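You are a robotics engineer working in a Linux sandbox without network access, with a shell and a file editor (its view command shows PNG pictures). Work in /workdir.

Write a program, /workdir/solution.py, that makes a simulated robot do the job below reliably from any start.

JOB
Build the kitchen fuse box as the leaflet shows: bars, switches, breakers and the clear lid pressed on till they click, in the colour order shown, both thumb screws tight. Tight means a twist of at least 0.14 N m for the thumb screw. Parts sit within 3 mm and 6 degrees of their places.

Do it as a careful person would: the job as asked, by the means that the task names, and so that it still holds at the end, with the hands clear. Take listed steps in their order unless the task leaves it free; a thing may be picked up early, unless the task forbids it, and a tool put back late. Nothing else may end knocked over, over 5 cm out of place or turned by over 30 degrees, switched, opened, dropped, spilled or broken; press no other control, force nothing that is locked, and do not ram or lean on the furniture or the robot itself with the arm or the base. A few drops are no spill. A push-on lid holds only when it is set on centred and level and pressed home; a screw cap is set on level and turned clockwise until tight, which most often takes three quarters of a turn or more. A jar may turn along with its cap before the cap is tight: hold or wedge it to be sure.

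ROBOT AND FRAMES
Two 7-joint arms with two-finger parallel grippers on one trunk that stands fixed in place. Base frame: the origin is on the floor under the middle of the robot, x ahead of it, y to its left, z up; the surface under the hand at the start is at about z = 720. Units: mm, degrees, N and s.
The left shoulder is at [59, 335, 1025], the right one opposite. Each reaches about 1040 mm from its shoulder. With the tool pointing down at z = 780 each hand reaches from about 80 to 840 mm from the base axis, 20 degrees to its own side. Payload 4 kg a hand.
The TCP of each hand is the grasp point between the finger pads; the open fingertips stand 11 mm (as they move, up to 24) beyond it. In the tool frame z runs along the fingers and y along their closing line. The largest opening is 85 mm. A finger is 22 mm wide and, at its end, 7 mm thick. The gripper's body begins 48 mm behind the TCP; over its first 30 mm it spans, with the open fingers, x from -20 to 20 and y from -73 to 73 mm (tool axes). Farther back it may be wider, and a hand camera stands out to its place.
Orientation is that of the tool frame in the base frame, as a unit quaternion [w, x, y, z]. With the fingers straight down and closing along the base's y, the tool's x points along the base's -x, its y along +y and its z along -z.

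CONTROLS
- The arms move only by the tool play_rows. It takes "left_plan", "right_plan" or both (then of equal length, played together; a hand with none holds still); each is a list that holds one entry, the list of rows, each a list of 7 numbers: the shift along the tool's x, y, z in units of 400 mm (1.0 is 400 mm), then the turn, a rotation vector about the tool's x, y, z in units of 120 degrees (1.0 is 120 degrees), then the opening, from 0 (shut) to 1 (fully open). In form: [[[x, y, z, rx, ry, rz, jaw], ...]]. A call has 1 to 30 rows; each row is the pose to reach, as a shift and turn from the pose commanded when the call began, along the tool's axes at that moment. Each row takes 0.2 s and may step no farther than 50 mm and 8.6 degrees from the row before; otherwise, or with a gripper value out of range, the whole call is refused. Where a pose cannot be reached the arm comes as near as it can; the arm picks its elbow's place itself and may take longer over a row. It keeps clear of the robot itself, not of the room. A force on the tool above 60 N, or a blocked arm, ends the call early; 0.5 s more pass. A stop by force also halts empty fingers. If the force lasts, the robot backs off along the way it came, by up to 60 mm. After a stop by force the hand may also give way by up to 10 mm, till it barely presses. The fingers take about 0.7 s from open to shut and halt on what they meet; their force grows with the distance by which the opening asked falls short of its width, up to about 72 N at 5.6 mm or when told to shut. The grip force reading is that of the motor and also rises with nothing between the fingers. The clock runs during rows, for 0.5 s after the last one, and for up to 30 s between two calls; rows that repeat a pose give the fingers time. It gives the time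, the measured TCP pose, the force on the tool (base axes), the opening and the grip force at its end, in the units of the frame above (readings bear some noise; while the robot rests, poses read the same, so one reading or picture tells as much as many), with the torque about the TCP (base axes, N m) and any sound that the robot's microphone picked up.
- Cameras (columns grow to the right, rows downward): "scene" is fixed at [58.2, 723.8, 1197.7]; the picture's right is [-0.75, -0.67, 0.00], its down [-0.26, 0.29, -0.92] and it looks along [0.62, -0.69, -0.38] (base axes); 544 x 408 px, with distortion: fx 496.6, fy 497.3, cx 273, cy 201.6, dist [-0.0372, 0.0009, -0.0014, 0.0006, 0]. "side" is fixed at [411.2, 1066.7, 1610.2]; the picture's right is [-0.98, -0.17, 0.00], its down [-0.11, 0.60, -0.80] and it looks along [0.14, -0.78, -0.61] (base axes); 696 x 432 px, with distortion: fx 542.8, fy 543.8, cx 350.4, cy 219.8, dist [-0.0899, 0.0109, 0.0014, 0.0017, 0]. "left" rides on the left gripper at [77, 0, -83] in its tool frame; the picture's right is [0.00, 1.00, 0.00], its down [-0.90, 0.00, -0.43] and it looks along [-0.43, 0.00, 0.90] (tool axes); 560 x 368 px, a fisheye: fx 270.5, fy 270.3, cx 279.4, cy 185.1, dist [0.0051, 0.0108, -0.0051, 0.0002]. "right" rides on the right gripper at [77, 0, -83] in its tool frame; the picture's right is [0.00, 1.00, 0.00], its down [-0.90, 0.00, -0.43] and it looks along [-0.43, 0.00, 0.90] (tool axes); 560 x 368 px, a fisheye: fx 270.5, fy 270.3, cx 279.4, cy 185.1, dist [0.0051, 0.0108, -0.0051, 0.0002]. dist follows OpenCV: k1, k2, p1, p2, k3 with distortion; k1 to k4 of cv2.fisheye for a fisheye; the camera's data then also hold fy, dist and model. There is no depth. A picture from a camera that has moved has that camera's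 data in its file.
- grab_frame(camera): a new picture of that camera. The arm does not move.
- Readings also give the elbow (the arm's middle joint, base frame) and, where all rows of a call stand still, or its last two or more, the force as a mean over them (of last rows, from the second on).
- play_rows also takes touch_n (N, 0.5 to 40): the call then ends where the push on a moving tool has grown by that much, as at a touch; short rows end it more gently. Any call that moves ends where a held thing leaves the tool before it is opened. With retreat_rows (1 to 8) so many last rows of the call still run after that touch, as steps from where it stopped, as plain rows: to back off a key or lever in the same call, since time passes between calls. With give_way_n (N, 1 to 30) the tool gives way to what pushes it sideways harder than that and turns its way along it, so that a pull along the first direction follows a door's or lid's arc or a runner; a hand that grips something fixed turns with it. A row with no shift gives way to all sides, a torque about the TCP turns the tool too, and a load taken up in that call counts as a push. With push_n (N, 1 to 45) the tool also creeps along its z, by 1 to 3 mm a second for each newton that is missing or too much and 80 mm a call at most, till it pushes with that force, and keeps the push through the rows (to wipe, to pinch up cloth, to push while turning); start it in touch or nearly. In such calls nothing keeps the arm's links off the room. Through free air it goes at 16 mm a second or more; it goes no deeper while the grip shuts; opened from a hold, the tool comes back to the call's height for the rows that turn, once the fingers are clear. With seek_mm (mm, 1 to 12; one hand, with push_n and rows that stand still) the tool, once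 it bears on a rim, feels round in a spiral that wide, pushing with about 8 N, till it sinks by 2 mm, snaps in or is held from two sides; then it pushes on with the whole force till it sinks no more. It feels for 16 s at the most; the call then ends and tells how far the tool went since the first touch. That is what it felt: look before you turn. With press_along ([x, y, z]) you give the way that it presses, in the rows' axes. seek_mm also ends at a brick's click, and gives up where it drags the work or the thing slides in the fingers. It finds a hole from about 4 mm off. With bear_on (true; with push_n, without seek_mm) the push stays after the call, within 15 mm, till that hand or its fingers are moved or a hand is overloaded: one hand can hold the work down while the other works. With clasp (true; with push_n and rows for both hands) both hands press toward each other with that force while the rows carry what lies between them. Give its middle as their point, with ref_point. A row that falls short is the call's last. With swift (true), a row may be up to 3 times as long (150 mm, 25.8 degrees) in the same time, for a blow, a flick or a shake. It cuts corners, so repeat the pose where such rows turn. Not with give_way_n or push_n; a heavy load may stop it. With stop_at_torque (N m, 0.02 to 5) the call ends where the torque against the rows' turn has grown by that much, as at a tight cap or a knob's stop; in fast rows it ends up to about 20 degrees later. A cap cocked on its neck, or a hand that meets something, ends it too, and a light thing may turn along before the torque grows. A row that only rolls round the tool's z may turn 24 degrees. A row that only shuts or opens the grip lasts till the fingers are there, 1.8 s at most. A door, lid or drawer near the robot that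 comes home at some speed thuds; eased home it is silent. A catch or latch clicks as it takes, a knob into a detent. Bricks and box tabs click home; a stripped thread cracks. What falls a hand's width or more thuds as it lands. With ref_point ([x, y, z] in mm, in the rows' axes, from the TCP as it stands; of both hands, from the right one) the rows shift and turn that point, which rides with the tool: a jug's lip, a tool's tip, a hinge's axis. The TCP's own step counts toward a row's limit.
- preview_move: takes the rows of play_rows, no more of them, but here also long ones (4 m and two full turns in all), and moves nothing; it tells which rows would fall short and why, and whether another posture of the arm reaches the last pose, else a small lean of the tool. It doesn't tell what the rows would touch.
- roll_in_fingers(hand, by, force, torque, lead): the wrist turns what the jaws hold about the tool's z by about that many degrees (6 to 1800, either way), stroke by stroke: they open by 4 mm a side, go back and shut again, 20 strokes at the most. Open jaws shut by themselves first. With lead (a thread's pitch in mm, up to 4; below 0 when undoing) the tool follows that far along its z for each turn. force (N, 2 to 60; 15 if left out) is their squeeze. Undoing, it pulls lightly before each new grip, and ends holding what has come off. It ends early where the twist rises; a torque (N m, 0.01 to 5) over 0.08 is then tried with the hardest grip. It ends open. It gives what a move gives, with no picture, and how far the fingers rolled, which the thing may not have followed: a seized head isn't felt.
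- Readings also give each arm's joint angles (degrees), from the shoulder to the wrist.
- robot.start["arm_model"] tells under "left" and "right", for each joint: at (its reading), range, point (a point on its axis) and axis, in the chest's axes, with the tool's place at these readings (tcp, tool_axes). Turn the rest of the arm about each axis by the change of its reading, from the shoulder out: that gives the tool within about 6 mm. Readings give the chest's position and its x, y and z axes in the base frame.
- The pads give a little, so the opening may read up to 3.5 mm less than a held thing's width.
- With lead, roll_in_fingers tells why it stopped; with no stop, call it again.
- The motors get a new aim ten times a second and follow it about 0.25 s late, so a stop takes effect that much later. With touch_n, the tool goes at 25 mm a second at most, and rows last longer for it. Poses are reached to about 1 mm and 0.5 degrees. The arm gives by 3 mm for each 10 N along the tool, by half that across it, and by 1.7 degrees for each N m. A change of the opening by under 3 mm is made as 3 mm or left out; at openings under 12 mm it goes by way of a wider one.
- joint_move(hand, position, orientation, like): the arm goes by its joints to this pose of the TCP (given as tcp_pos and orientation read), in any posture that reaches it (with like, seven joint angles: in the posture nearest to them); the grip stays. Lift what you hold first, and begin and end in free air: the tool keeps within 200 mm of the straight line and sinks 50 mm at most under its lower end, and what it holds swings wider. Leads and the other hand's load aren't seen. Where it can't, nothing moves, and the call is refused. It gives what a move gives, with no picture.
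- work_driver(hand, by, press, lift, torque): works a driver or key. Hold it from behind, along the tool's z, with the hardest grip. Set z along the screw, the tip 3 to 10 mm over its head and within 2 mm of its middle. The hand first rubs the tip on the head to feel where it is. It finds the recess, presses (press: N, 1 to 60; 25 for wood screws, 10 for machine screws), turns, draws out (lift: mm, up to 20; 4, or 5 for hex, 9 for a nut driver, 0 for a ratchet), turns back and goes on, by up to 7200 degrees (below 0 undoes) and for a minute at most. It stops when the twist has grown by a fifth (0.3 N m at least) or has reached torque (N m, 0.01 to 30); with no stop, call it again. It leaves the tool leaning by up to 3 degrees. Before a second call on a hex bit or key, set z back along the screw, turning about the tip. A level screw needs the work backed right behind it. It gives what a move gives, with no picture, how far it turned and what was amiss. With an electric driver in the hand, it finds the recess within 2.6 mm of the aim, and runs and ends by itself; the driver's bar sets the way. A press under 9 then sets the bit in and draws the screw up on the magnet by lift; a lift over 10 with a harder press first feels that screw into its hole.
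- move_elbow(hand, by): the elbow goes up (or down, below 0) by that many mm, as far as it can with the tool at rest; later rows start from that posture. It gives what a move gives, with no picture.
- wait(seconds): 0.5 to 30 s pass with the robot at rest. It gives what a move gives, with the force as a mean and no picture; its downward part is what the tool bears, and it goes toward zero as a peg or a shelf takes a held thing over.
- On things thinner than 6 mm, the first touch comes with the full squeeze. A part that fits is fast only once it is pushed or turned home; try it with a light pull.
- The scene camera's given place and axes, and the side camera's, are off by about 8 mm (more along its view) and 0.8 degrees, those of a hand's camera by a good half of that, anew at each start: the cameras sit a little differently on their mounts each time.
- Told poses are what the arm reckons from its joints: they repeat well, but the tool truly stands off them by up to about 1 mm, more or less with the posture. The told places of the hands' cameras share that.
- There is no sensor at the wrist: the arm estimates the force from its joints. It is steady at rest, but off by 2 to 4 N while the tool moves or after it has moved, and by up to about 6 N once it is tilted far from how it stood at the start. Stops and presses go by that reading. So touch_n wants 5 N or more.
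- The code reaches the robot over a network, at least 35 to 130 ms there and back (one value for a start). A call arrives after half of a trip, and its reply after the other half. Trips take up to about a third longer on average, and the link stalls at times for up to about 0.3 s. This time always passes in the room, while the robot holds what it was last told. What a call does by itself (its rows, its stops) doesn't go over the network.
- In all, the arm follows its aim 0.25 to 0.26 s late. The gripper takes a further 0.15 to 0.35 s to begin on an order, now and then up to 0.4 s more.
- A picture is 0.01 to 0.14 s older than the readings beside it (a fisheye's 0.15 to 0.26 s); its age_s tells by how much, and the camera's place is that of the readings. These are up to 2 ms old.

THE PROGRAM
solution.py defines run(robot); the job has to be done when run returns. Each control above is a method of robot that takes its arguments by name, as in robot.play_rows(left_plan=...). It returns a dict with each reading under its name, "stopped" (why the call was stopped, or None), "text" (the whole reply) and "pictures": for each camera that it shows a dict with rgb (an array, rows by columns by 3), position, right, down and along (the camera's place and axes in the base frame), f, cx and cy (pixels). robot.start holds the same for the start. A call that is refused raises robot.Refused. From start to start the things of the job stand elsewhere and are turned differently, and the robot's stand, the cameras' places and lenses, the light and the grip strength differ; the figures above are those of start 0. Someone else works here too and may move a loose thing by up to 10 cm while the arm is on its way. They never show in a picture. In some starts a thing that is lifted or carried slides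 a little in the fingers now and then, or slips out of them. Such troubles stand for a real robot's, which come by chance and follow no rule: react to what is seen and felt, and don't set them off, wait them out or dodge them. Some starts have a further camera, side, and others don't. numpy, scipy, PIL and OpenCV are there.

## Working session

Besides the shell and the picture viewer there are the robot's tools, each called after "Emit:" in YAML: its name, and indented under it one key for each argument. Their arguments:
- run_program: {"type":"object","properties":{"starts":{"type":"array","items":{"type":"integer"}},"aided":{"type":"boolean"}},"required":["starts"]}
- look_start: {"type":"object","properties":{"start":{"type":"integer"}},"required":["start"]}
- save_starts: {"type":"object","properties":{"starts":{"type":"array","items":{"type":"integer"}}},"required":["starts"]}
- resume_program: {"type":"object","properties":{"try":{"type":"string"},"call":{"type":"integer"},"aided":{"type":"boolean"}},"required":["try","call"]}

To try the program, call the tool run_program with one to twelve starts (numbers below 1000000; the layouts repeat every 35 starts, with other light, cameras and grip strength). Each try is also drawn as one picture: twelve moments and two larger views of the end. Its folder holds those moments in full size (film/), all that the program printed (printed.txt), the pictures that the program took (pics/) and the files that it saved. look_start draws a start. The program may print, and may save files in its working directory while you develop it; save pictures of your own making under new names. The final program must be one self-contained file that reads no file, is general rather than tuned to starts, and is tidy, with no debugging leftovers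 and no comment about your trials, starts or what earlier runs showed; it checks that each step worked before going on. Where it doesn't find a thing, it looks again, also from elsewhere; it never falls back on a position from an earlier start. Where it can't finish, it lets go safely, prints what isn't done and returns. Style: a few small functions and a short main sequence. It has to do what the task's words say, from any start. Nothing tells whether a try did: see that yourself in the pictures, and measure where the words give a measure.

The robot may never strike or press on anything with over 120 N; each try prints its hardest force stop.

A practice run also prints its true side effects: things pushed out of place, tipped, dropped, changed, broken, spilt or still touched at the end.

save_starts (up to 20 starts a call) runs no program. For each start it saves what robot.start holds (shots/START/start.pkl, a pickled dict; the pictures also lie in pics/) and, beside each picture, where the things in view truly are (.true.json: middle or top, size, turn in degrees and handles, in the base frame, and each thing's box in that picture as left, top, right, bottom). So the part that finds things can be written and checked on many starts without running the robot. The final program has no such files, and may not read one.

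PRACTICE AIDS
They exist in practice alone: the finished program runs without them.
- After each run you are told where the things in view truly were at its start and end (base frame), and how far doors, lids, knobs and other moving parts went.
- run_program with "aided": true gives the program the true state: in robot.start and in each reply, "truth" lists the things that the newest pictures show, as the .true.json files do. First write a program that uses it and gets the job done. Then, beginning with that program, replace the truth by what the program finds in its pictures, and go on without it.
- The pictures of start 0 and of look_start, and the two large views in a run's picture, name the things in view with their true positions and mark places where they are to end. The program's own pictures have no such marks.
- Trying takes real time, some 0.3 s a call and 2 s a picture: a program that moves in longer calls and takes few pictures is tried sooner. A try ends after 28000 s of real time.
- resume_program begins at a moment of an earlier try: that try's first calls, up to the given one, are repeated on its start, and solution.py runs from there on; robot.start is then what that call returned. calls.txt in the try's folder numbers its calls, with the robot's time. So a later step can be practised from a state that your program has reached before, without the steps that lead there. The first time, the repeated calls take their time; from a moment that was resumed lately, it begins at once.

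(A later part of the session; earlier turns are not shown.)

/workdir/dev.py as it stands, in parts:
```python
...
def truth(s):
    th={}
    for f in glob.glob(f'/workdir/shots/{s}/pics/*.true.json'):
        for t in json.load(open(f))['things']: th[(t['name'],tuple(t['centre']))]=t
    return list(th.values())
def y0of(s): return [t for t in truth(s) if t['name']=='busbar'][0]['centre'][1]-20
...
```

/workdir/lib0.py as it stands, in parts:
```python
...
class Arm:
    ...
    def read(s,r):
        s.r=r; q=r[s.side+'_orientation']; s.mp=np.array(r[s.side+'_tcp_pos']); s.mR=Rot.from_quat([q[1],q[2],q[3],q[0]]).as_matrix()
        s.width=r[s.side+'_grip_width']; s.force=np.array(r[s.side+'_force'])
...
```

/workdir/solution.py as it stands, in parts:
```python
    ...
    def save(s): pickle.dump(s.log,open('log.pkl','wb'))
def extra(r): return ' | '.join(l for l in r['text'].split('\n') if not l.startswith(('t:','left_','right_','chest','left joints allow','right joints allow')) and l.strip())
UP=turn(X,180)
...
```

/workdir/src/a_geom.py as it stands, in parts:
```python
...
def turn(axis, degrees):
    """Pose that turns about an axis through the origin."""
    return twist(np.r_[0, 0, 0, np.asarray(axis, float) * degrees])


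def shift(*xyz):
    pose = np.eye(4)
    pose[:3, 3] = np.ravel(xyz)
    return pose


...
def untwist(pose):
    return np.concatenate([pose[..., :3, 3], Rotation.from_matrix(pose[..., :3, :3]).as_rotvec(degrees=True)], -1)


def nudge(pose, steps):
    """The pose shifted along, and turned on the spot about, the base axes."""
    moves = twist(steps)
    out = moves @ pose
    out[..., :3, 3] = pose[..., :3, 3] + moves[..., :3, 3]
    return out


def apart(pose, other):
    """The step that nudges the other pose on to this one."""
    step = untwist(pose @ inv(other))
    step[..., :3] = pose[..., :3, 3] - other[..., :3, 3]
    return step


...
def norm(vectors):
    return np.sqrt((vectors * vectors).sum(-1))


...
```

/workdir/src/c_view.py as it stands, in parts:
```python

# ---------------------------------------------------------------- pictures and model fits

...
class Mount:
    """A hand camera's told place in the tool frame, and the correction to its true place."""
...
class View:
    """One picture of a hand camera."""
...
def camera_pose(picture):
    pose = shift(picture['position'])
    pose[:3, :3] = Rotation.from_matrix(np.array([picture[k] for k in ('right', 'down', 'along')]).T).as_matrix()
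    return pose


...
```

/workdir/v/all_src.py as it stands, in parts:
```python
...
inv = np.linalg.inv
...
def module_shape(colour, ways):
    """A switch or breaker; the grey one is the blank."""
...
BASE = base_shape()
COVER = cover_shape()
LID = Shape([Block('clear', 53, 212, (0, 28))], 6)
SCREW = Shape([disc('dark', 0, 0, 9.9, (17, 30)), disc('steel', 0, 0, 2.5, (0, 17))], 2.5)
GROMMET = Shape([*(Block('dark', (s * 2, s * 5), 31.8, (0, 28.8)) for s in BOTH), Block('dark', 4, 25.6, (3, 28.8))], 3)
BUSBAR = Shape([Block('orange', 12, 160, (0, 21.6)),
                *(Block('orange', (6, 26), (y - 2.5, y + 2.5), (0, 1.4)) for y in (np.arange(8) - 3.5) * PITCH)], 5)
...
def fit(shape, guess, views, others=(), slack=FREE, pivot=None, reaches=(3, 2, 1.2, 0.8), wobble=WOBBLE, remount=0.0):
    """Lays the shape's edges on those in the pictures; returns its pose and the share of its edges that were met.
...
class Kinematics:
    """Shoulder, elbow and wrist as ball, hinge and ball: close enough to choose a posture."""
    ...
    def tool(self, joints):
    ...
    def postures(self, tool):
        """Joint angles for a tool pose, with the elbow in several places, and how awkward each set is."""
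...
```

View /workdir/v/a.png

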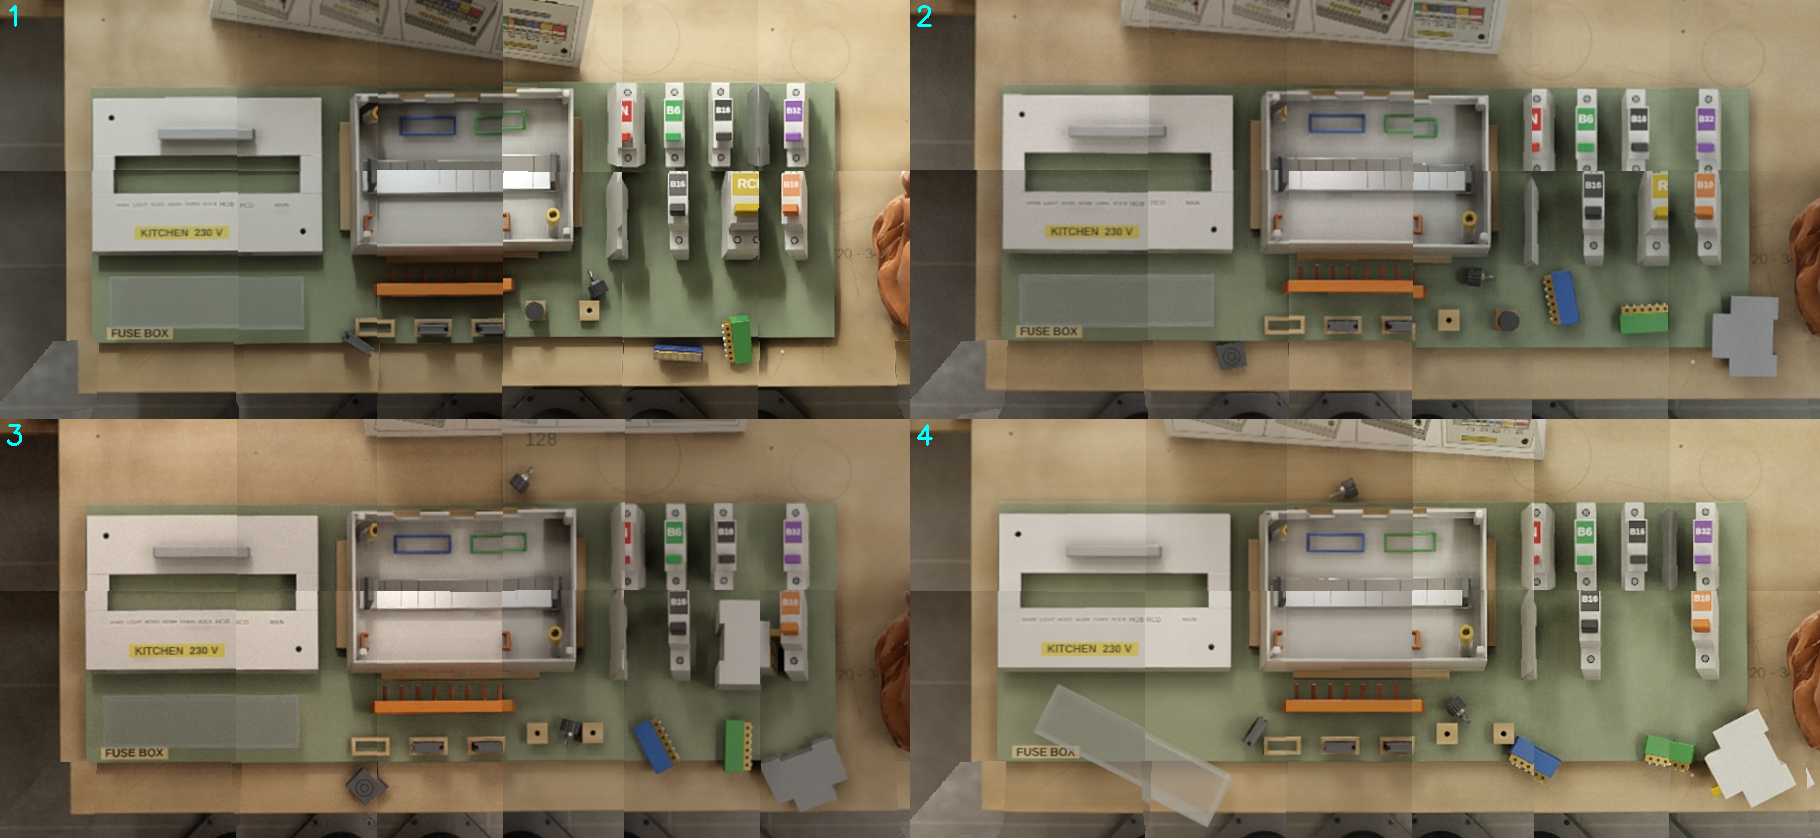

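```bash
cd /workdir; cat > src/e_arm.py <<'EOF'


# ---------------------------------------------------------------- one arm

FULL_OPENING = 85
CAMERA_AT, CAMERA_AXIS = np.array([77, 0, -83]), np.array([-0.43, 0, 0.903])
DOWN = turn(X, 180)


class Trouble(Exception):
    """A step did not go as planned."""


class Arm:
    """An arm with its gripper and its camera."""

    def __init__(self, robot, side):
        self.robot, self.side, self.kinematics = robot, side, Kinematics(robot.start, side)
        self.note(robot.start)
        self.mount = Mount(inv(self.pose) @ camera_pose(robot.start['pictures'][side]))
        self.jaw = min(self.width, FULL_OPENING)

    def note(self, reply):
        """Takes in the readings of a reply."""
        position, quaternion, self.joints, self.force, self.torque, self.width = (
            np.array(reply[f'{self.side}_{name}'])
            for name in ('tcp_pos', 'orientation', 'joint angles', 'force', 'ft_torque', 'grip_width'))
        self.pose = shift(position)
        self.pose[:3, :3] = Rotation.from_quat(np.roll(quaternion, -1)).as_matrix()
        self.text, self.stopped = reply['text'], reply.get('stopped')

    def move(self, *goals, jaw=None, step=40, still=0, **options):
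        """Goes straight from goal to goal, then rests for so many rows; tells whether nothing stopped it."""
        self.jaw = self.jaw if jaw is None else jaw
        path = [self.pose]
        for goal in goals:
            way = apart(goal, path[-1])
            count = int(max(norm(way[:3]) / step, norm(way[3:]) / 8)) + 1
            path += list(nudge(path[-1], way * np.arange(1, count + 1)[:, None] / count))
        path = np.array(path[1:] + path[-1:] * still)
        for first in range(0, len(path), 30):
            rows = untwist(inv(self.pose) @ path[first:first + 30]) / np.repeat([400, 120], 3)
            rows = np.c_[rows, np.full(len(rows), self.jaw / FULL_OPENING)]
            self.note(self.robot.play_rows(**{f'{self.side}_plan': [rows.tolist()]}, **options))
            if self.stopped:
                return False
        return True

    def swing(self, goal):
        """Goes by the joints through free air, into an easy posture near the present one."""
        joints, awkward = self.kinematics.postures(goal)
        like = joints[(awkward + np.abs(joints - self.joints).max(1) / 120).argmin()]
        quaternion = np.roll(Rotation.from_matrix(goal[:3, :3]).as_quat(), 1)
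        self.note(self.robot.joint_move(hand=self.side, position=goal[:3, 3].tolist(), orientation=quaternion.tolist(), like=like.tolist()))

    def look(self):
        return View(self.robot.grab_frame(camera=self.side)['pictures'][self.side], self.mount, float(self.width))
EOF
cat > exp_common.py <<'EOF'


import pickle, time, os
np.set_printoptions(precision=2,suppress=True,linewidth=200)
def extra(r): return ' | '.join(l for l in r['text'].split('\n') if not l.startswith(('t:','left_','right_','chest','left joints allow','right joints allow')) and l.strip())
class Logged:
    def __init__(s, robot):
        s.robot=robot; s.start=robot.start; s.Refused=robot.Refused; s.log=[]; s.n=0; s.t=0
    def __getattr__(s, name):
        f=getattr(s.robot,name)
        def call(**kw):
            s.n+=1; r=f(**kw); s.t=r.get('t',s.t); s.last=r
            s.log.append((s.n,name,kw,{k:v for k,v in r.items() if k!='pictures'},{c:{k:v for k,v in p.items() if k!='rgb'} for c,p in r.get('pictures',{}).items()}))
            return r
        return call
    def save(s): pickle.dump(s.log,open('log.pkl','wb'))
def ori(yaw=0,tilt=0,tdir=0): return turn(Z,tdir)@turn(Y,-tilt)@turn(Z,yaw-tdir)@DOWN
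def at(p,R): return shift(p)@R
def lookat(p,d,R): return at(np.array(p)-R[:3,:3]@(CAMERA_AXIS*d+CAMERA_AT),R)
def thing(r,name): return [t for t in r['truth'] if t['name']==name]
def say(a,tag,*more): print(f'[{a.robot.n} t{a.robot.t:.0f}]',tag,a.pose[:3,3].round(1),'F',a.force.round(1),'M',a.torque,'w',a.width,a.stopped or '',extra(a.robot.last),*more)
def run(robot):
    robot=Logged(robot)
    try: experiment(robot)
    finally: robot.save()
def calibrate(arms,y0):
    views=[]
    for a in arms:
        c=np.array([707,y0,745.]); way=np.degrees(np.arctan2(*(c-a.kinematics.shoulder)[1::-1]))
        for yaw,tilt,dd in ((0,25,0),(-90,25,0),(-150,10,0),(90,25,0),(20,55,0)):
            T=lookat(c,270,ori(way+yaw,tilt,way+dd))
            a.swing(T); a.move(still=1); views.append(a.look())
        a.swing(at((450,330*(1 if a.side=='left' else -1),1000),ori(0,10)))
    box=shift(707,y0,732)
    for re in((10,7,5,3,2),(4,3,2,1.2,.8),(2,1.2,.8,.8)):
        box,q=fit(BASE,box,views,slack=(5,5,3,.1,.1,1),reaches=re,remount=1.0)
    print('box',untwist(box),q,[untwist(a.mount.error) for a in arms]); return box
TINY=np.repeat([.02,.005],3)
class S: pass
def pick(a,shape,pose,grasp,opening,lift=110,look=True):
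    T=pose@grasp
    a.swing(shift(0,0,max(90,880-T[2,3]))@T); a.move(shift(0,0,55)@T,jaw=opening,still=3)
    v=a.look()
    if look:
        pose,q=fit(shape,pose,[v],slack=(3,3,.7,.3,.3,3),wobble=TINY,reaches=(5,3,2,1.2,.8)); print('  refit',untwist(pose),round(q,2)); T=pose@grasp
    a.move(shift(0,0,20)@T); a.move(T,step=5,touch_n=8); a.move(T,still=1)
    a.move(jaw=0,still=1); say(a,'shut'); held=inv(a.pose)@pose
    a.move(shift(0,0,20)@T,step=5); a.move(shift(0,0,lift)@T,step=25,still=2)
    v=a.look(); h,q=fit(shape,v.tool@held,[v],slack=(1.5,1,1.5,.7,1.5,.7),pivot=v.tool,wobble=TINY); h=inv(v.tool)@h
    print('  inhand vs grasp',untwist(h@inv(held)),round(q,2)); return h
def servo(a,shape,held,box,seat,hover,others=(),off=(0,0,0),rounds=2):
    for k in range(rounds):
        a.move(shift(np.array(off)+(0,0,hover))@box@seat@inv(held),step=15,still=3)
        v=a.look(); h,q=fit(shape,v.tool@held,[v],slack=(1,.7,1,.5,1,.5),pivot=v.tool,wobble=TINY)
        b,q2=fit(BASE,box,[v],others=[(shape,h),*others],slack=(1.5,1.5,1,.15,.15,.2),wobble=TINY)
        print('  servo: dheld',untwist(inv(v.tool)@h@inv(held)),round(q,2),'dbox',apart(b,box),round(q2,2),'part-seat',apart(h,b@seat),'tool noise',apart(a.pose,v.tool)[:3])
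        held,box=inv(v.tool)@h,b
    return held,box
def where(a,held,box,seat): return apart(a.pose@held,box@seat)
def release(a,shape,held,box,seat,opening,others=(),name=None):
    pose=a.pose@held; a.move(jaw=opening,still=1); say(a,'open'); a.move(shift(0,0,15)@a.pose,step=5); a.move(shift(0,0,45)@a.pose,still=3); v=a.look()
    h,q=fit(shape,pose,[v],others=[(BASE,box),*others],slack=(1.5,1.5,2,2,2,2),wobble=TINY); b,q2=fit(BASE,box,[v],others=[(shape,h),*others],slack=(1.5,1.5,1,.15,.15,.2),wobble=TINY)
    print('  final',apart(h,b@seat),round(q,2),[(t['centre'],t['yaw'],t['tilt']) for t in thing(a.robot.last,name)] if 'truth' in a.robot.last else ''); a.move(shift(0,0,60)@a.pose)
def install(a,shape,pose,grasp,opening,box,seat,hover,others=(),off=(0,0,0),name=None,seek=0,forces=(10,20,30,45),lift=110,look=True):
    print('==',name)
    held=pick(a,shape,pose,grasp,opening,lift,look); a.swing(shift(0,0,lift)@box@seat@inv(held))
    a.move(shift(np.array(off)+(0,0,hover+25))@box@seat@inv(held),step=25)
    held,b=servo(a,shape,held,box,seat,hover,others,off)
    a.move(shift(np.array(off)+(0,0,-3))@b@seat@inv(held),step=3,touch_n=6); say(a,'touch',where(a,held,b,seat))
    down=(a.pose[:3,:3].T@-Z).tolist()
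    for f in forces:
        a.move(still=12,push_n=f,press_along=down,**({'seek_mm':seek} if seek else {})); say(a,f'push{f}',where(a,held,b,seat))
        if 'click' in a.text: break
    a.move(still=2); a.look()
    release(a,shape,held,b,seat,opening,others,name); return shape,box@seat
EOF
cat > e2.py <<'EOF'
def experiment(robot):
    L,R=Arm(robot,'left'),Arm(robot,'right'); y0=thing(robot.start,'busbar')[0]['centre'][1]-20
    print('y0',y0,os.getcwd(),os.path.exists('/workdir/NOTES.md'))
    box=calibrate([L,R],y0); done=[]
    park=lambda a:a.swing(at((450,330*(1 if a.side=='left' else -1),1000),ori(0,10)))
    if y0==Y0A:
        a=L if y0>0 else R
        for k,yy in ((-1,-28),(0,36)):
            done.append(install(a,GROMMET,shift(540,y0+yy,732),at((0,0,20),ori(0,30))@shift(0,0,-18),48,box,shift(83.5,55*k,11),34,done,name='cable grommet',seek=3*(k==0),forces=(10,20,30) if k else (20,),off=(1.2*(k==0),0,0)))
        done.append(install(a,BUSBAR,shift(582,y0+20,732),at((0,0,30),ori(-90 if a is L else 90)),30,box,shift(-53,27.9,3),14,done,name='busbar'))
        park(a)
        for name,col,ways,p,y,off,seek in (('main switch','red',2,(755,y0-185),-83.7,(0,0,0),0),('earth leakage switch','yellow',2,(653,y0-310),-46.5,(1.5,1,0),3),('purple breaker','purple',1,(755,y0-375),-18.6,(0,0,0),0)):
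            done.append(install(R,module_shape(col,ways),shift(*p,732),at((0,3.5,53),ori(90,15,90))@shift(0,0,-21),62,box,shift(0,y,5.9),10 if not done[3:] else 68,done,name=name,off=off,seek=seek,forces=(30,45) if seek else (10,20,30,45)))
    else:
        c=install(L,COVER,shift(707,y0+283,732),at((46.5,0,23),ori(-90,LEAN,-90))@shift(0,0,-23),30,box,shift(0,0,40),22,name='fuse box cover',forces=(10,25))
        park(L)
        seat=shift(-64,-105,40+18.8-17)
        held=pick(R,SCREW,shift(553,y0+SY,733),at((0,0,42),ori(20)),36); R.swing(shift(0,0,70)@box@seat@inv(held))
        held,b=servo(R,SCREW,held,box,seat,24,[c])
        R.move(b@seat@inv(held),step=3,touch_n=6); say(R,'touch',where(R,held,b,seat)); R.move(still=2); R.look()
        R.move(still=10,push_n=8,seek_mm=3); say(R,'seek',where(R,held,b,seat)); R.move(still=2); R.look()
        for k in range(10):
            R.note(robot.roll_in_fingers(hand='right',by=360,force=25,torque=.2,lead=1.0)); say(R,'roll',where(R,held,b,seat)); R.look()
            if 'twist' in R.text or 'tight' in R.text: break
        R.move(jaw=36,still=1); R.move(shift(0,0,80)@R.pose,still=2); R.look(); park(R)
        install(L,LID,shift(565,y0+285,732),at((0,0,32),ori(-90,LEAN,-90)),72,box,shift(0,0,58.8),18,[c],name='lid',look=False)
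EOF
python3 - <<'EOF'
exec(open('/workdir/dev.py').read())
print([(s,y0of(s)) for s in range(35)])
for s in (1,2):
    print(s,[(t['name'],t['centre'],t['yaw'],t['tilt']) for t in truth(s)])
EOF
```

```text
[(0, 10.0), (1, 110.0), (2, -40.0), (3, -40.0), (4, 10.0), (5, -90.0), (6, 60.0), (7, -40.0), (8, 10.0), (9, 60.0), (10, 10.0), (11, 10.0), (12, -40.0), (13, 110.0), (14, 10.0), (15, 10.0), (16, 60.0), (17, 10.0), (18, -40.0), (19, 10.0), (20, 10.0), (21, 60.0), (22, 10.0), (23, -90.0), (24, 10.0), (25, 10.0), (26, -40.0), (27, -40.0), (28, 10.0), (29, 10.0), (30, 10.0), (31, -90.0), (32, 10.0), (33, 10.0), (34, 10.0)]
1 [('cable grommet', [524.0, 231.0, 746.0], -123.0, 0), ('cable grommet', [540.0, 146.0, 746.0], -90.0, 0), ('cable grommet', [540.0, 82.0, 746.0], -90.0, 0), ('busbar', [592.0, 130.0, 743.0], -90.0, 0), ('fuse box cover', [707.0, 393.0, 749.0], -90.0, 0), ('blue neutral bar', [503.0, -131.0, 734.0], 86.0, 0), ('green earth bar', [519.0, -199.0, 738.0], -170.0, 94), ('main switch', [755.0, -75.0, 770.0], -90.0, 0), ('earth leakage switch', [653.0, -200.0, 770.0], -90.0, 0), ('purple breaker', [755.0, -265.0, 770.0], -90.0, 0), ('blue breaker', [653.0, -65.0, 770.0], -90.0, 0), ('black breaker', [755.0, -175.0, 770.0], -90.0, 0), ('black breaker', [653.0, -135.0, 770.0], -90.0, 0), ('orange breaker', [653.0, -265.0, 770.0], -90.0, 0), ('green breaker', [755.0, -130.0, 770.0], -90.0, 0), ('blank module', [755.0, -220.0, 765.0], -90.0, 0)]
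2 [('cable grommet', [505.0, 118.0, 725.0], -79.0, 90), ('cable grommet', [540.0, -4.0, 746.0], -90.0, 0), ('cable grommet', [540.0, -68.0, 746.0], -90.0, 0), ('busbar', [592.0, -20.0, 743.0], -90.0, 0), ('fuse box cover', [707.0, 243.0, 749.0], -90.0, 0), ('blue neutral bar', [575.0, -251.0, 739.0], -169.0, 90), ('green earth bar', [554.0, -340.0, 739.0], 93.0, 90), ('main switch', [755.0, -225.0, 770.0], -90.0, 0), ('earth leakage switch', [653.0, -350.0, 770.0], -90.0, 0), ('purple breaker', [755.0, -415.0, 770.0], -90.0, 0), ('blue breaker', [653.0, -215.0, 770.0], -90.0, 0), ('black breaker', [755.0, -325.0, 770.0], -90.0, 0), ('black breaker', [653.0, -285.0, 770.0], -90.0, 0), ('orange breaker', [653.0, -415.0, 770.0], -90.0, 0), ('green breaker', [755.0, -280.0, 770.0], -90.0, 0), ('blank module', [536.0, -450.0, 741.0], -103.0, 90)]
```

```bash
cd /workdir; python3 - <<'EOF'
s=open('e2.py').read()
s=s.replace("Y0A","-40").replace("LEAN","15").replace("+SY","-85").replace("at((0,0,42),ori(20))","at((0,0,44),ori(20))").replace("at((0,0,32),ori(-90,15,-90)),72","at((0,0,36),ori(-90,15,-90)),66")
old=s[s.index("        for k,yy in"):s.index("        done.append(install(a,BUSBAR")]
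new='''        for k,yy in ((-1,-28),(0,36)):
            done.append(install(a,GROMMET,shift(540,y0+yy,732),at((0,0,19),ori(0,35))@shift(0,0,-23.6),48,box,shift(83.5,55*k,11),34,done,name='cable grommet',seek=3*(k==0),forces=(8,) if k else (10,),off=(1.2*(k==0),0,0)))
            T=box@at((83.5,55*k,40),ori(0,35))@shift(11,0,-24.2)
            a.move(shift(0,0,40)@T,jaw=0,still=3); a.move(shift(0,0,-2)@T,step=4,touch_n=6); say(a,'ptouch',apart(a.pose,T))
            for f in (10,20,30):
                a.move(still=12,push_n=f,press_along=(a.pose[:3,:3].T@-Z).tolist()); say(a,f'press{f}',apart(a.pose,T))
                if 'click' in a.text: break
            release(a,GROMMET,inv(a.pose)@box@shift(83.5,55*k,11),box,shift(83.5,55*k,11),48,done[:-1],'cable grommet')
'''
s=s.replace(old,new)
open('e2.py','w').write(s)
EOF
cat src/*.py exp_common.py e2.py > solution.py; python3 -c "import ast;ast.parse(open('/workdir/solution.py').read())"
```

```text
(no output)
```

Emit:
run_program:
  starts: [2,1]
  aided: true

```text
start 2: the program ran to its end; ended at 407 s after 213 calls; force stops 0; side effects: none; picture: runs/013_start2/film.png
truly, at the start (base frame, mm): cable grommet middle [505.0, 118.0, 725.0], turned -79.0 degrees; cable grommet middle [540.0, -4.0, 746.0], turned -90.0 degrees; cable grommet middle [540.0, -68.0, 746.0], turned -90.0 degrees; busbar middle [592.0, -20.0, 743.0], turned -90.0 degrees; fuse box cover middle [707.0, 243.0, 749.0], turned -90.0 degrees; blue neutral bar middle [575.0, -251.0, 739.0], turned -169.0 degrees; green earth bar middle [554.0, -340.0, 739.0], turned 93.0 degrees; main switch middle [755.0, -225.0, 770.0], turned -90.0 degrees; earth leakage switch middle [653.0, -350.0, 770.0], turned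 -90.0 degrees; purple breaker middle [755.0, -415.0, 770.0], turned -90.0 degrees; blue breaker middle [653.0, -215.0, 770.0], turned -90.0 degrees; black breaker middle [755.0, -325.0, 770.0], turned -90.0 degrees; black breaker middle [653.0, -285.0, 770.0], turned -90.0 degrees; orange breaker middle [653.0, -415.0, 770.0], turned -90.0 degrees; green breaker middle [755.0, -280.0, 770.0], turned -90.0 degrees; blank module middle [536.0, -450.0, 741.0], turned -103.0 degrees
truly, at the end (base frame, mm): cable grommet middle [505.0, 118.0, 725.0], turned -79.0 degrees; cable grommet middle [792.0, -39.0, 757.0], turned -90.0 degrees; cable grommet middle [792.0, -94.0, 757.0], turned -90.0 degrees; busbar middle [665.0, -11.0, 746.0], turned -90.0 degrees; fuse box cover middle [708.0, 244.0, 749.0], turned -90.0 degrees; blue neutral bar middle [576.0, -250.0, 739.0], turned -169.0 degrees; green earth bar middle [555.0, -339.0, 739.0], turned 93.0 degrees; main switch middle [708.0, -122.0, 776.0], turned -90.0 degrees; earth leakage switch middle [708.0, -85.0, 777.0], turned -90.0 degrees; purple breaker middle [708.0, -58.0, 776.0], turned -90.0 degrees; blue breaker middle [654.0, -214.0, 770.0], turned -90.0 degrees; black breaker middle [756.0, -324.0, 770.0], turned -90.0 degrees; black breaker middle [654.0, -284.0, 770.0], turned -90.0 degrees; orange breaker middle [654.0, -414.0, 770.0], turned -90.0 degrees; green breaker middle [756.0, -279.0, 770.0], turned -90.0 degrees; blank module middle [537.0, -449.0, 741.0], turned -103.0 degrees
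  0.02] 0.69 part-seat [ 0.96  2.85 68.12  0.13  0.03 -0.04] tool noise [ 0.51 -1.2  -0.05]
[176 t322] touch [708.2 -83.4 814.1] F [-1.4  0.   0.7] M [-0.03 -0.03 -0.01] w 44.7 stopped in row 24 (right hand): the force on the tool changed by as much as was asked; the commanded pose now lies on the row's line, as far along as the tool got stopped in row 24 (right hand): the force on the tool changed by as much as was asked; the commanded pose now lies on the row's line, as far along as the tool got [ 0.7   1.66  0.96  0.06  0.09 -0.06]
[177 t339] push30 [704.9 -86.2 814.1] F [ 5.2 -0.1  6.1] M [ 0.02 -0.29 -0.06] w 44.7  the right tool went since the first touch: [-3.4, -2.8, 0.1] [-0.44  0.29  1.06  1.21 -1.59 -0.93]
[178 t356] push45 [711.  -86.5 813.8] F [-6.8  2.8  4.7] M [0.05 0.22 0.54] w 44.7  the right tool went since the first touch: [5.9, -0.4, -0.1] [ 0.42  0.12  0.69  1.28  2.51 -1.7 ]
[181 t360] open [711.  -86.8 814.2] F [-1.   1.  -0.7] M [-0.07 -0.01 -0.06] w 62.3  
  final [-1.17  0.66  3.77 -0.22  3.19 -1.31] 0.38 [([707.0, -86.0, 777.0], -91.0, 0)]
== purple breaker
  refit [ 756.41 -414.5   732.09   -0.04   -0.     -0.09] 0.7
[192 t374] shut [ 756.2 -416.4  805.8] F [-1.8  1.2  0.6] M [-0.09 -0.28 -0.14] w 44.7  
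  inhand vs grasp [-0.37  1.16 -0.99 -0.18 -0.23 -0.03] 0.5
  servo: dheld [ 0.22  0.09 -0.5   0.09  0.12  0.15] 0.64 dbox [ 1.99  0.45  0.1  -0.09  0.02 -0.24] 0.71 part-seat [-2.42  1.25 68.69  0.47  0.32 -0.05] tool noise [ 0.39 -1.46  0.07]
  servo: dheld [ 0.11 -0.03 -0.11  0.02 -0.07 -0.05] 0.64 dbox [-0.19  0.06  0.06 -0.03 -0.02 -0.02] 0.7 part-seat [-0.68  1.33 67.42 -0.31  0.03  0.5 ] tool noise [ 0.7  -1.45  0.1 ]
[202 t388] touch [707.8 -58.5 812.7] F [-3.3 -1.9  3. ] M [ 0.09 -0.05 -0.01] w 44.7   [ 0.78 -0.28  0.92 -0.35 -0.1   0.05]
[203 t391] push10 [707.8 -58.6 812.6] F [-3.4 -2.6  7.8] M [ 0.05  0.06 -0.01] w 44.7   [ 0.96 -0.19  0.83 -0.19 -0.24 -0.13]
[204 t394] push20 [708.2 -58.5 812.4] F [-8.6 -5.1 19.8] M [-0.07  0.42 -0.02] w 44.7   [ 1.06 -0.19  0.62 -0.27  0.   -0.1 ]
[205 t397] push30 [707.8 -58.8 811.7] F [-13.7  -8.4  28.9] M [ 0.09  0.23 -0.01] w 44.7  heard: snap [ 0.66 -0.49 -0.08 -0.27  0.   -0.1 ]
[206 t400] push45 [707.9 -58.7 811.6] F [-19.5 -11.   44.1] M [-0.26  0.69  0.03] w 44.7   [ 0.87 -0.27 -0.18 -0.18 -0.09 -0.03]
[209 t404] open [707.9 -58.7 811.6] F [-1.6 -1.4 -0.4] M [ 0.14 -0.15 -0.04] w 62.1  
  final [ 0.05  0.29  0.72  0.67  0.06 -0.06] 0.58 [([708.0, -58.0, 776.0], -90.0, 0)]

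start 1: the program ran to its end; ended at 425 s after 126 calls; force stops 0; side effects: none; picture: runs/013_start1/film.png
truly, at the start (base frame, mm): cable grommet middle [524.0, 231.0, 746.0], turned -123.0 degrees; cable grommet middle [540.0, 146.0, 746.0], turned -90.0 degrees; cable grommet middle [540.0, 82.0, 746.0], turned -90.0 degrees; busbar middle [592.0, 130.0, 743.0], turned -90.0 degrees; fuse box cover middle [707.0, 393.0, 749.0], turned -90.0 degrees; blue neutral bar middle [503.0, -131.0, 734.0], turned 86.0 degrees; green earth bar middle [519.0, -199.0, 738.0], turned -170.0 degrees; main switch middle [755.0, -75.0, 770.0], turned -90.0 degrees; earth leakage switch middle [653.0, -200.0, 770.0], turned -90.0 degrees; purple breaker middle [755.0, -265.0, 770.0], turned -90.0 degrees; blue breaker middle [653.0, -65.0, 770.0], turned -90.0 degrees; black breaker middle [755.0, -175.0, 770.0], turned -90.0 degrees; black breaker middle [653.0, -135.0, 770.0], turned -90.0 degrees; orange breaker middle [653.0, -265.0, 770.0], turned -90.0 degrees; green breaker middle [755.0, -130.0, 770.0], turned -90.0 degrees; blank module middle [755.0, -220.0, 765.0], turned -90.0 degrees
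truly, at the end (base frame, mm): cable grommet middle [524.0, 231.0, 746.0], turned -123.0 degrees; cable grommet middle [540.0, 146.0, 746.0], turned -90.0 degrees; cable grommet middle [540.0, 82.0, 746.0], turned -90.0 degrees; busbar middle [592.0, 130.0, 743.0], turned -90.0 degrees; fuse box cover middle [707.0, 109.0, 789.0], turned -90.0 degrees; blue neutral bar middle [503.0, -131.0, 734.0], turned 86.0 degrees; green earth bar middle [517.0, -199.0, 737.0], turned -170.0 degrees; main switch middle [755.0, -75.0, 770.0], turned -90.0 degrees; earth leakage switch middle [653.0, -200.0, 770.0], turned -90.0 degrees; purple breaker middle [755.0, -265.0, 770.0], turned -90.0 degrees; blue breaker middle [653.0, -65.0, 770.0], turned -90.0 degrees; black breaker middle [755.0, -175.0, 770.0], turned -90.0 degrees; black breaker middle [653.0, -135.0, 770.0], turned -90.0 degrees; orange breaker middle [653.0, -265.0, 770.0], turned -90.0 degrees; green breaker middle [755.0, -130.0, 770.0], turned -90.0 degrees; blank module middle [755.0, -220.0, 765.0], turned -90.0 degrees
3]
[85 t259] roll [642.1   5.4 823.5] F [-1.  -0.9  0. ] M [ 0.25 -0.03 -0.12] w 29.2  fingers rolled: 360.0 | strokes: 4 [-1.14  0.11  6.35  1.66 -0.62 -0.01]
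[87 t293] roll [642.4   4.6 823.1] F [ 1.1 -1.3 -0.3] M [ 0.35  0.26 -0.15] w 29.2  fingers rolled: 360.0 | strokes: 4 [-0.87 -0.52  5.95  1.89 -0.58 -0.01]
[89 t328] roll [641.9   4.9 823. ] F [-1.3  0.5 -2.1] M [-0.04 -0.09 -0.16] w 29.2  fingers rolled: 360.0 | strokes: 4 [-1.17 -0.37  5.85  1.7  -0.85 -0.71]
[91 t362] roll [642.9   4.7 822.1] F [0.3 0.  0.5] M [-0.01  0.16  0.05] w 29.2  fingers rolled: 360.0 | strokes: 4 [-0.08 -0.55  4.95  1.72 -0.96 -0.82]
[93 t374] roll [642.9   4.7 822.2] F [-1.3  0.1 -0.5] M [ 0.05 -0.12  0.  ] w 29.2 the twist at the wrist rose to the torque asked for fingers rolled: 2.0 | strokes: 2 | stopped: the twist at the wrist rose to the torque asked for [ -0.28  -0.84   5.04   1.38  -0.7  -18.79]
== lid
[105 t394] shut [565.4 395.4 767.9] F [-0.4 -1.8  2.2] M [ 0.44 -0.02  0.14] w 53.6  
  inhand vs grasp [ 1.46 -0.88 -0.43  0.07 -0.91  0.29] 0.58
  servo: dheld [-0.43 -0.09 -0.63  0.14  0.21 -0.36] 0.49 dbox [ 0.  0.  0. -0. -0. -0.] 0.0 part-seat [ 0.13 -1.08 17.99 -0.31  0.26  0.09] tool noise [-0.15  1.39 -0.19]
  servo: dheld [-0.27  0.02 -0.31  0.    0.19  0.01] 0.5 dbox [ 0.  0.  0. -0. -0. -0.] 0.0 part-seat [ 0.25 -0.77 18.51 -0.51  0.24  0.09] tool noise [-0.17  1.3  -0.18]
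[115 t407] touch [706.4 111.5 828.2] F [-0.8 -1.2  1.4] M [ 0.3  -0.18 -0.01] w 53.6 stopped in row 8 (left hand): the force on the tool changed by as much as was asked; the commanded pose now lies on the row's line, as far along as the tool got stopped in row 8 (left hand): the force on the tool changed by as much as was asked; the commanded pose now lies on the row's line, as far along as the tool got [0.27 0.6  3.32 0.28 0.07 0.1 ]
[116 t410] push10 [706.4 111.4 827.8] F [ 0.1 -0.5  9.3] M [ 0.47  0.06 -0.06] w 53.6   [ 0.42  0.64  2.92  0.52 -0.17  0.14]
[117 t412] push20 [707.1 111.5 827.6] F [-3.5  1.2 19.4] M [ 0.52  0.25 -0.06] w 53.6   [ 1.17  0.7   2.72  0.44 -0.25  0.15]
[118 t416] push30 [706.8 111.8 826.8] F [-10.    3.8  30. ] M [ 0.52  0.37 -0.04] w 53.3  heard: snap [ 0.87  1.    1.92  0.44 -0.25  0.15]
[119 t418] push45 [707.  111.8 826.7] F [-15.8   6.2  44. ] M [ 0.4   0.58 -0.06] w 53.3   [ 1.03  0.75  1.82  0.04 -0.19 -0.02]
[122 t421] open [707.  111.8 826.6] F [ 0.2 -0.9  1.8] M [ 0.15  0.03 -0.02] w 66.2  
  final [ 0.88  0.92  5.54  0.37 -0.52 -0.  ] 0.51 []
```

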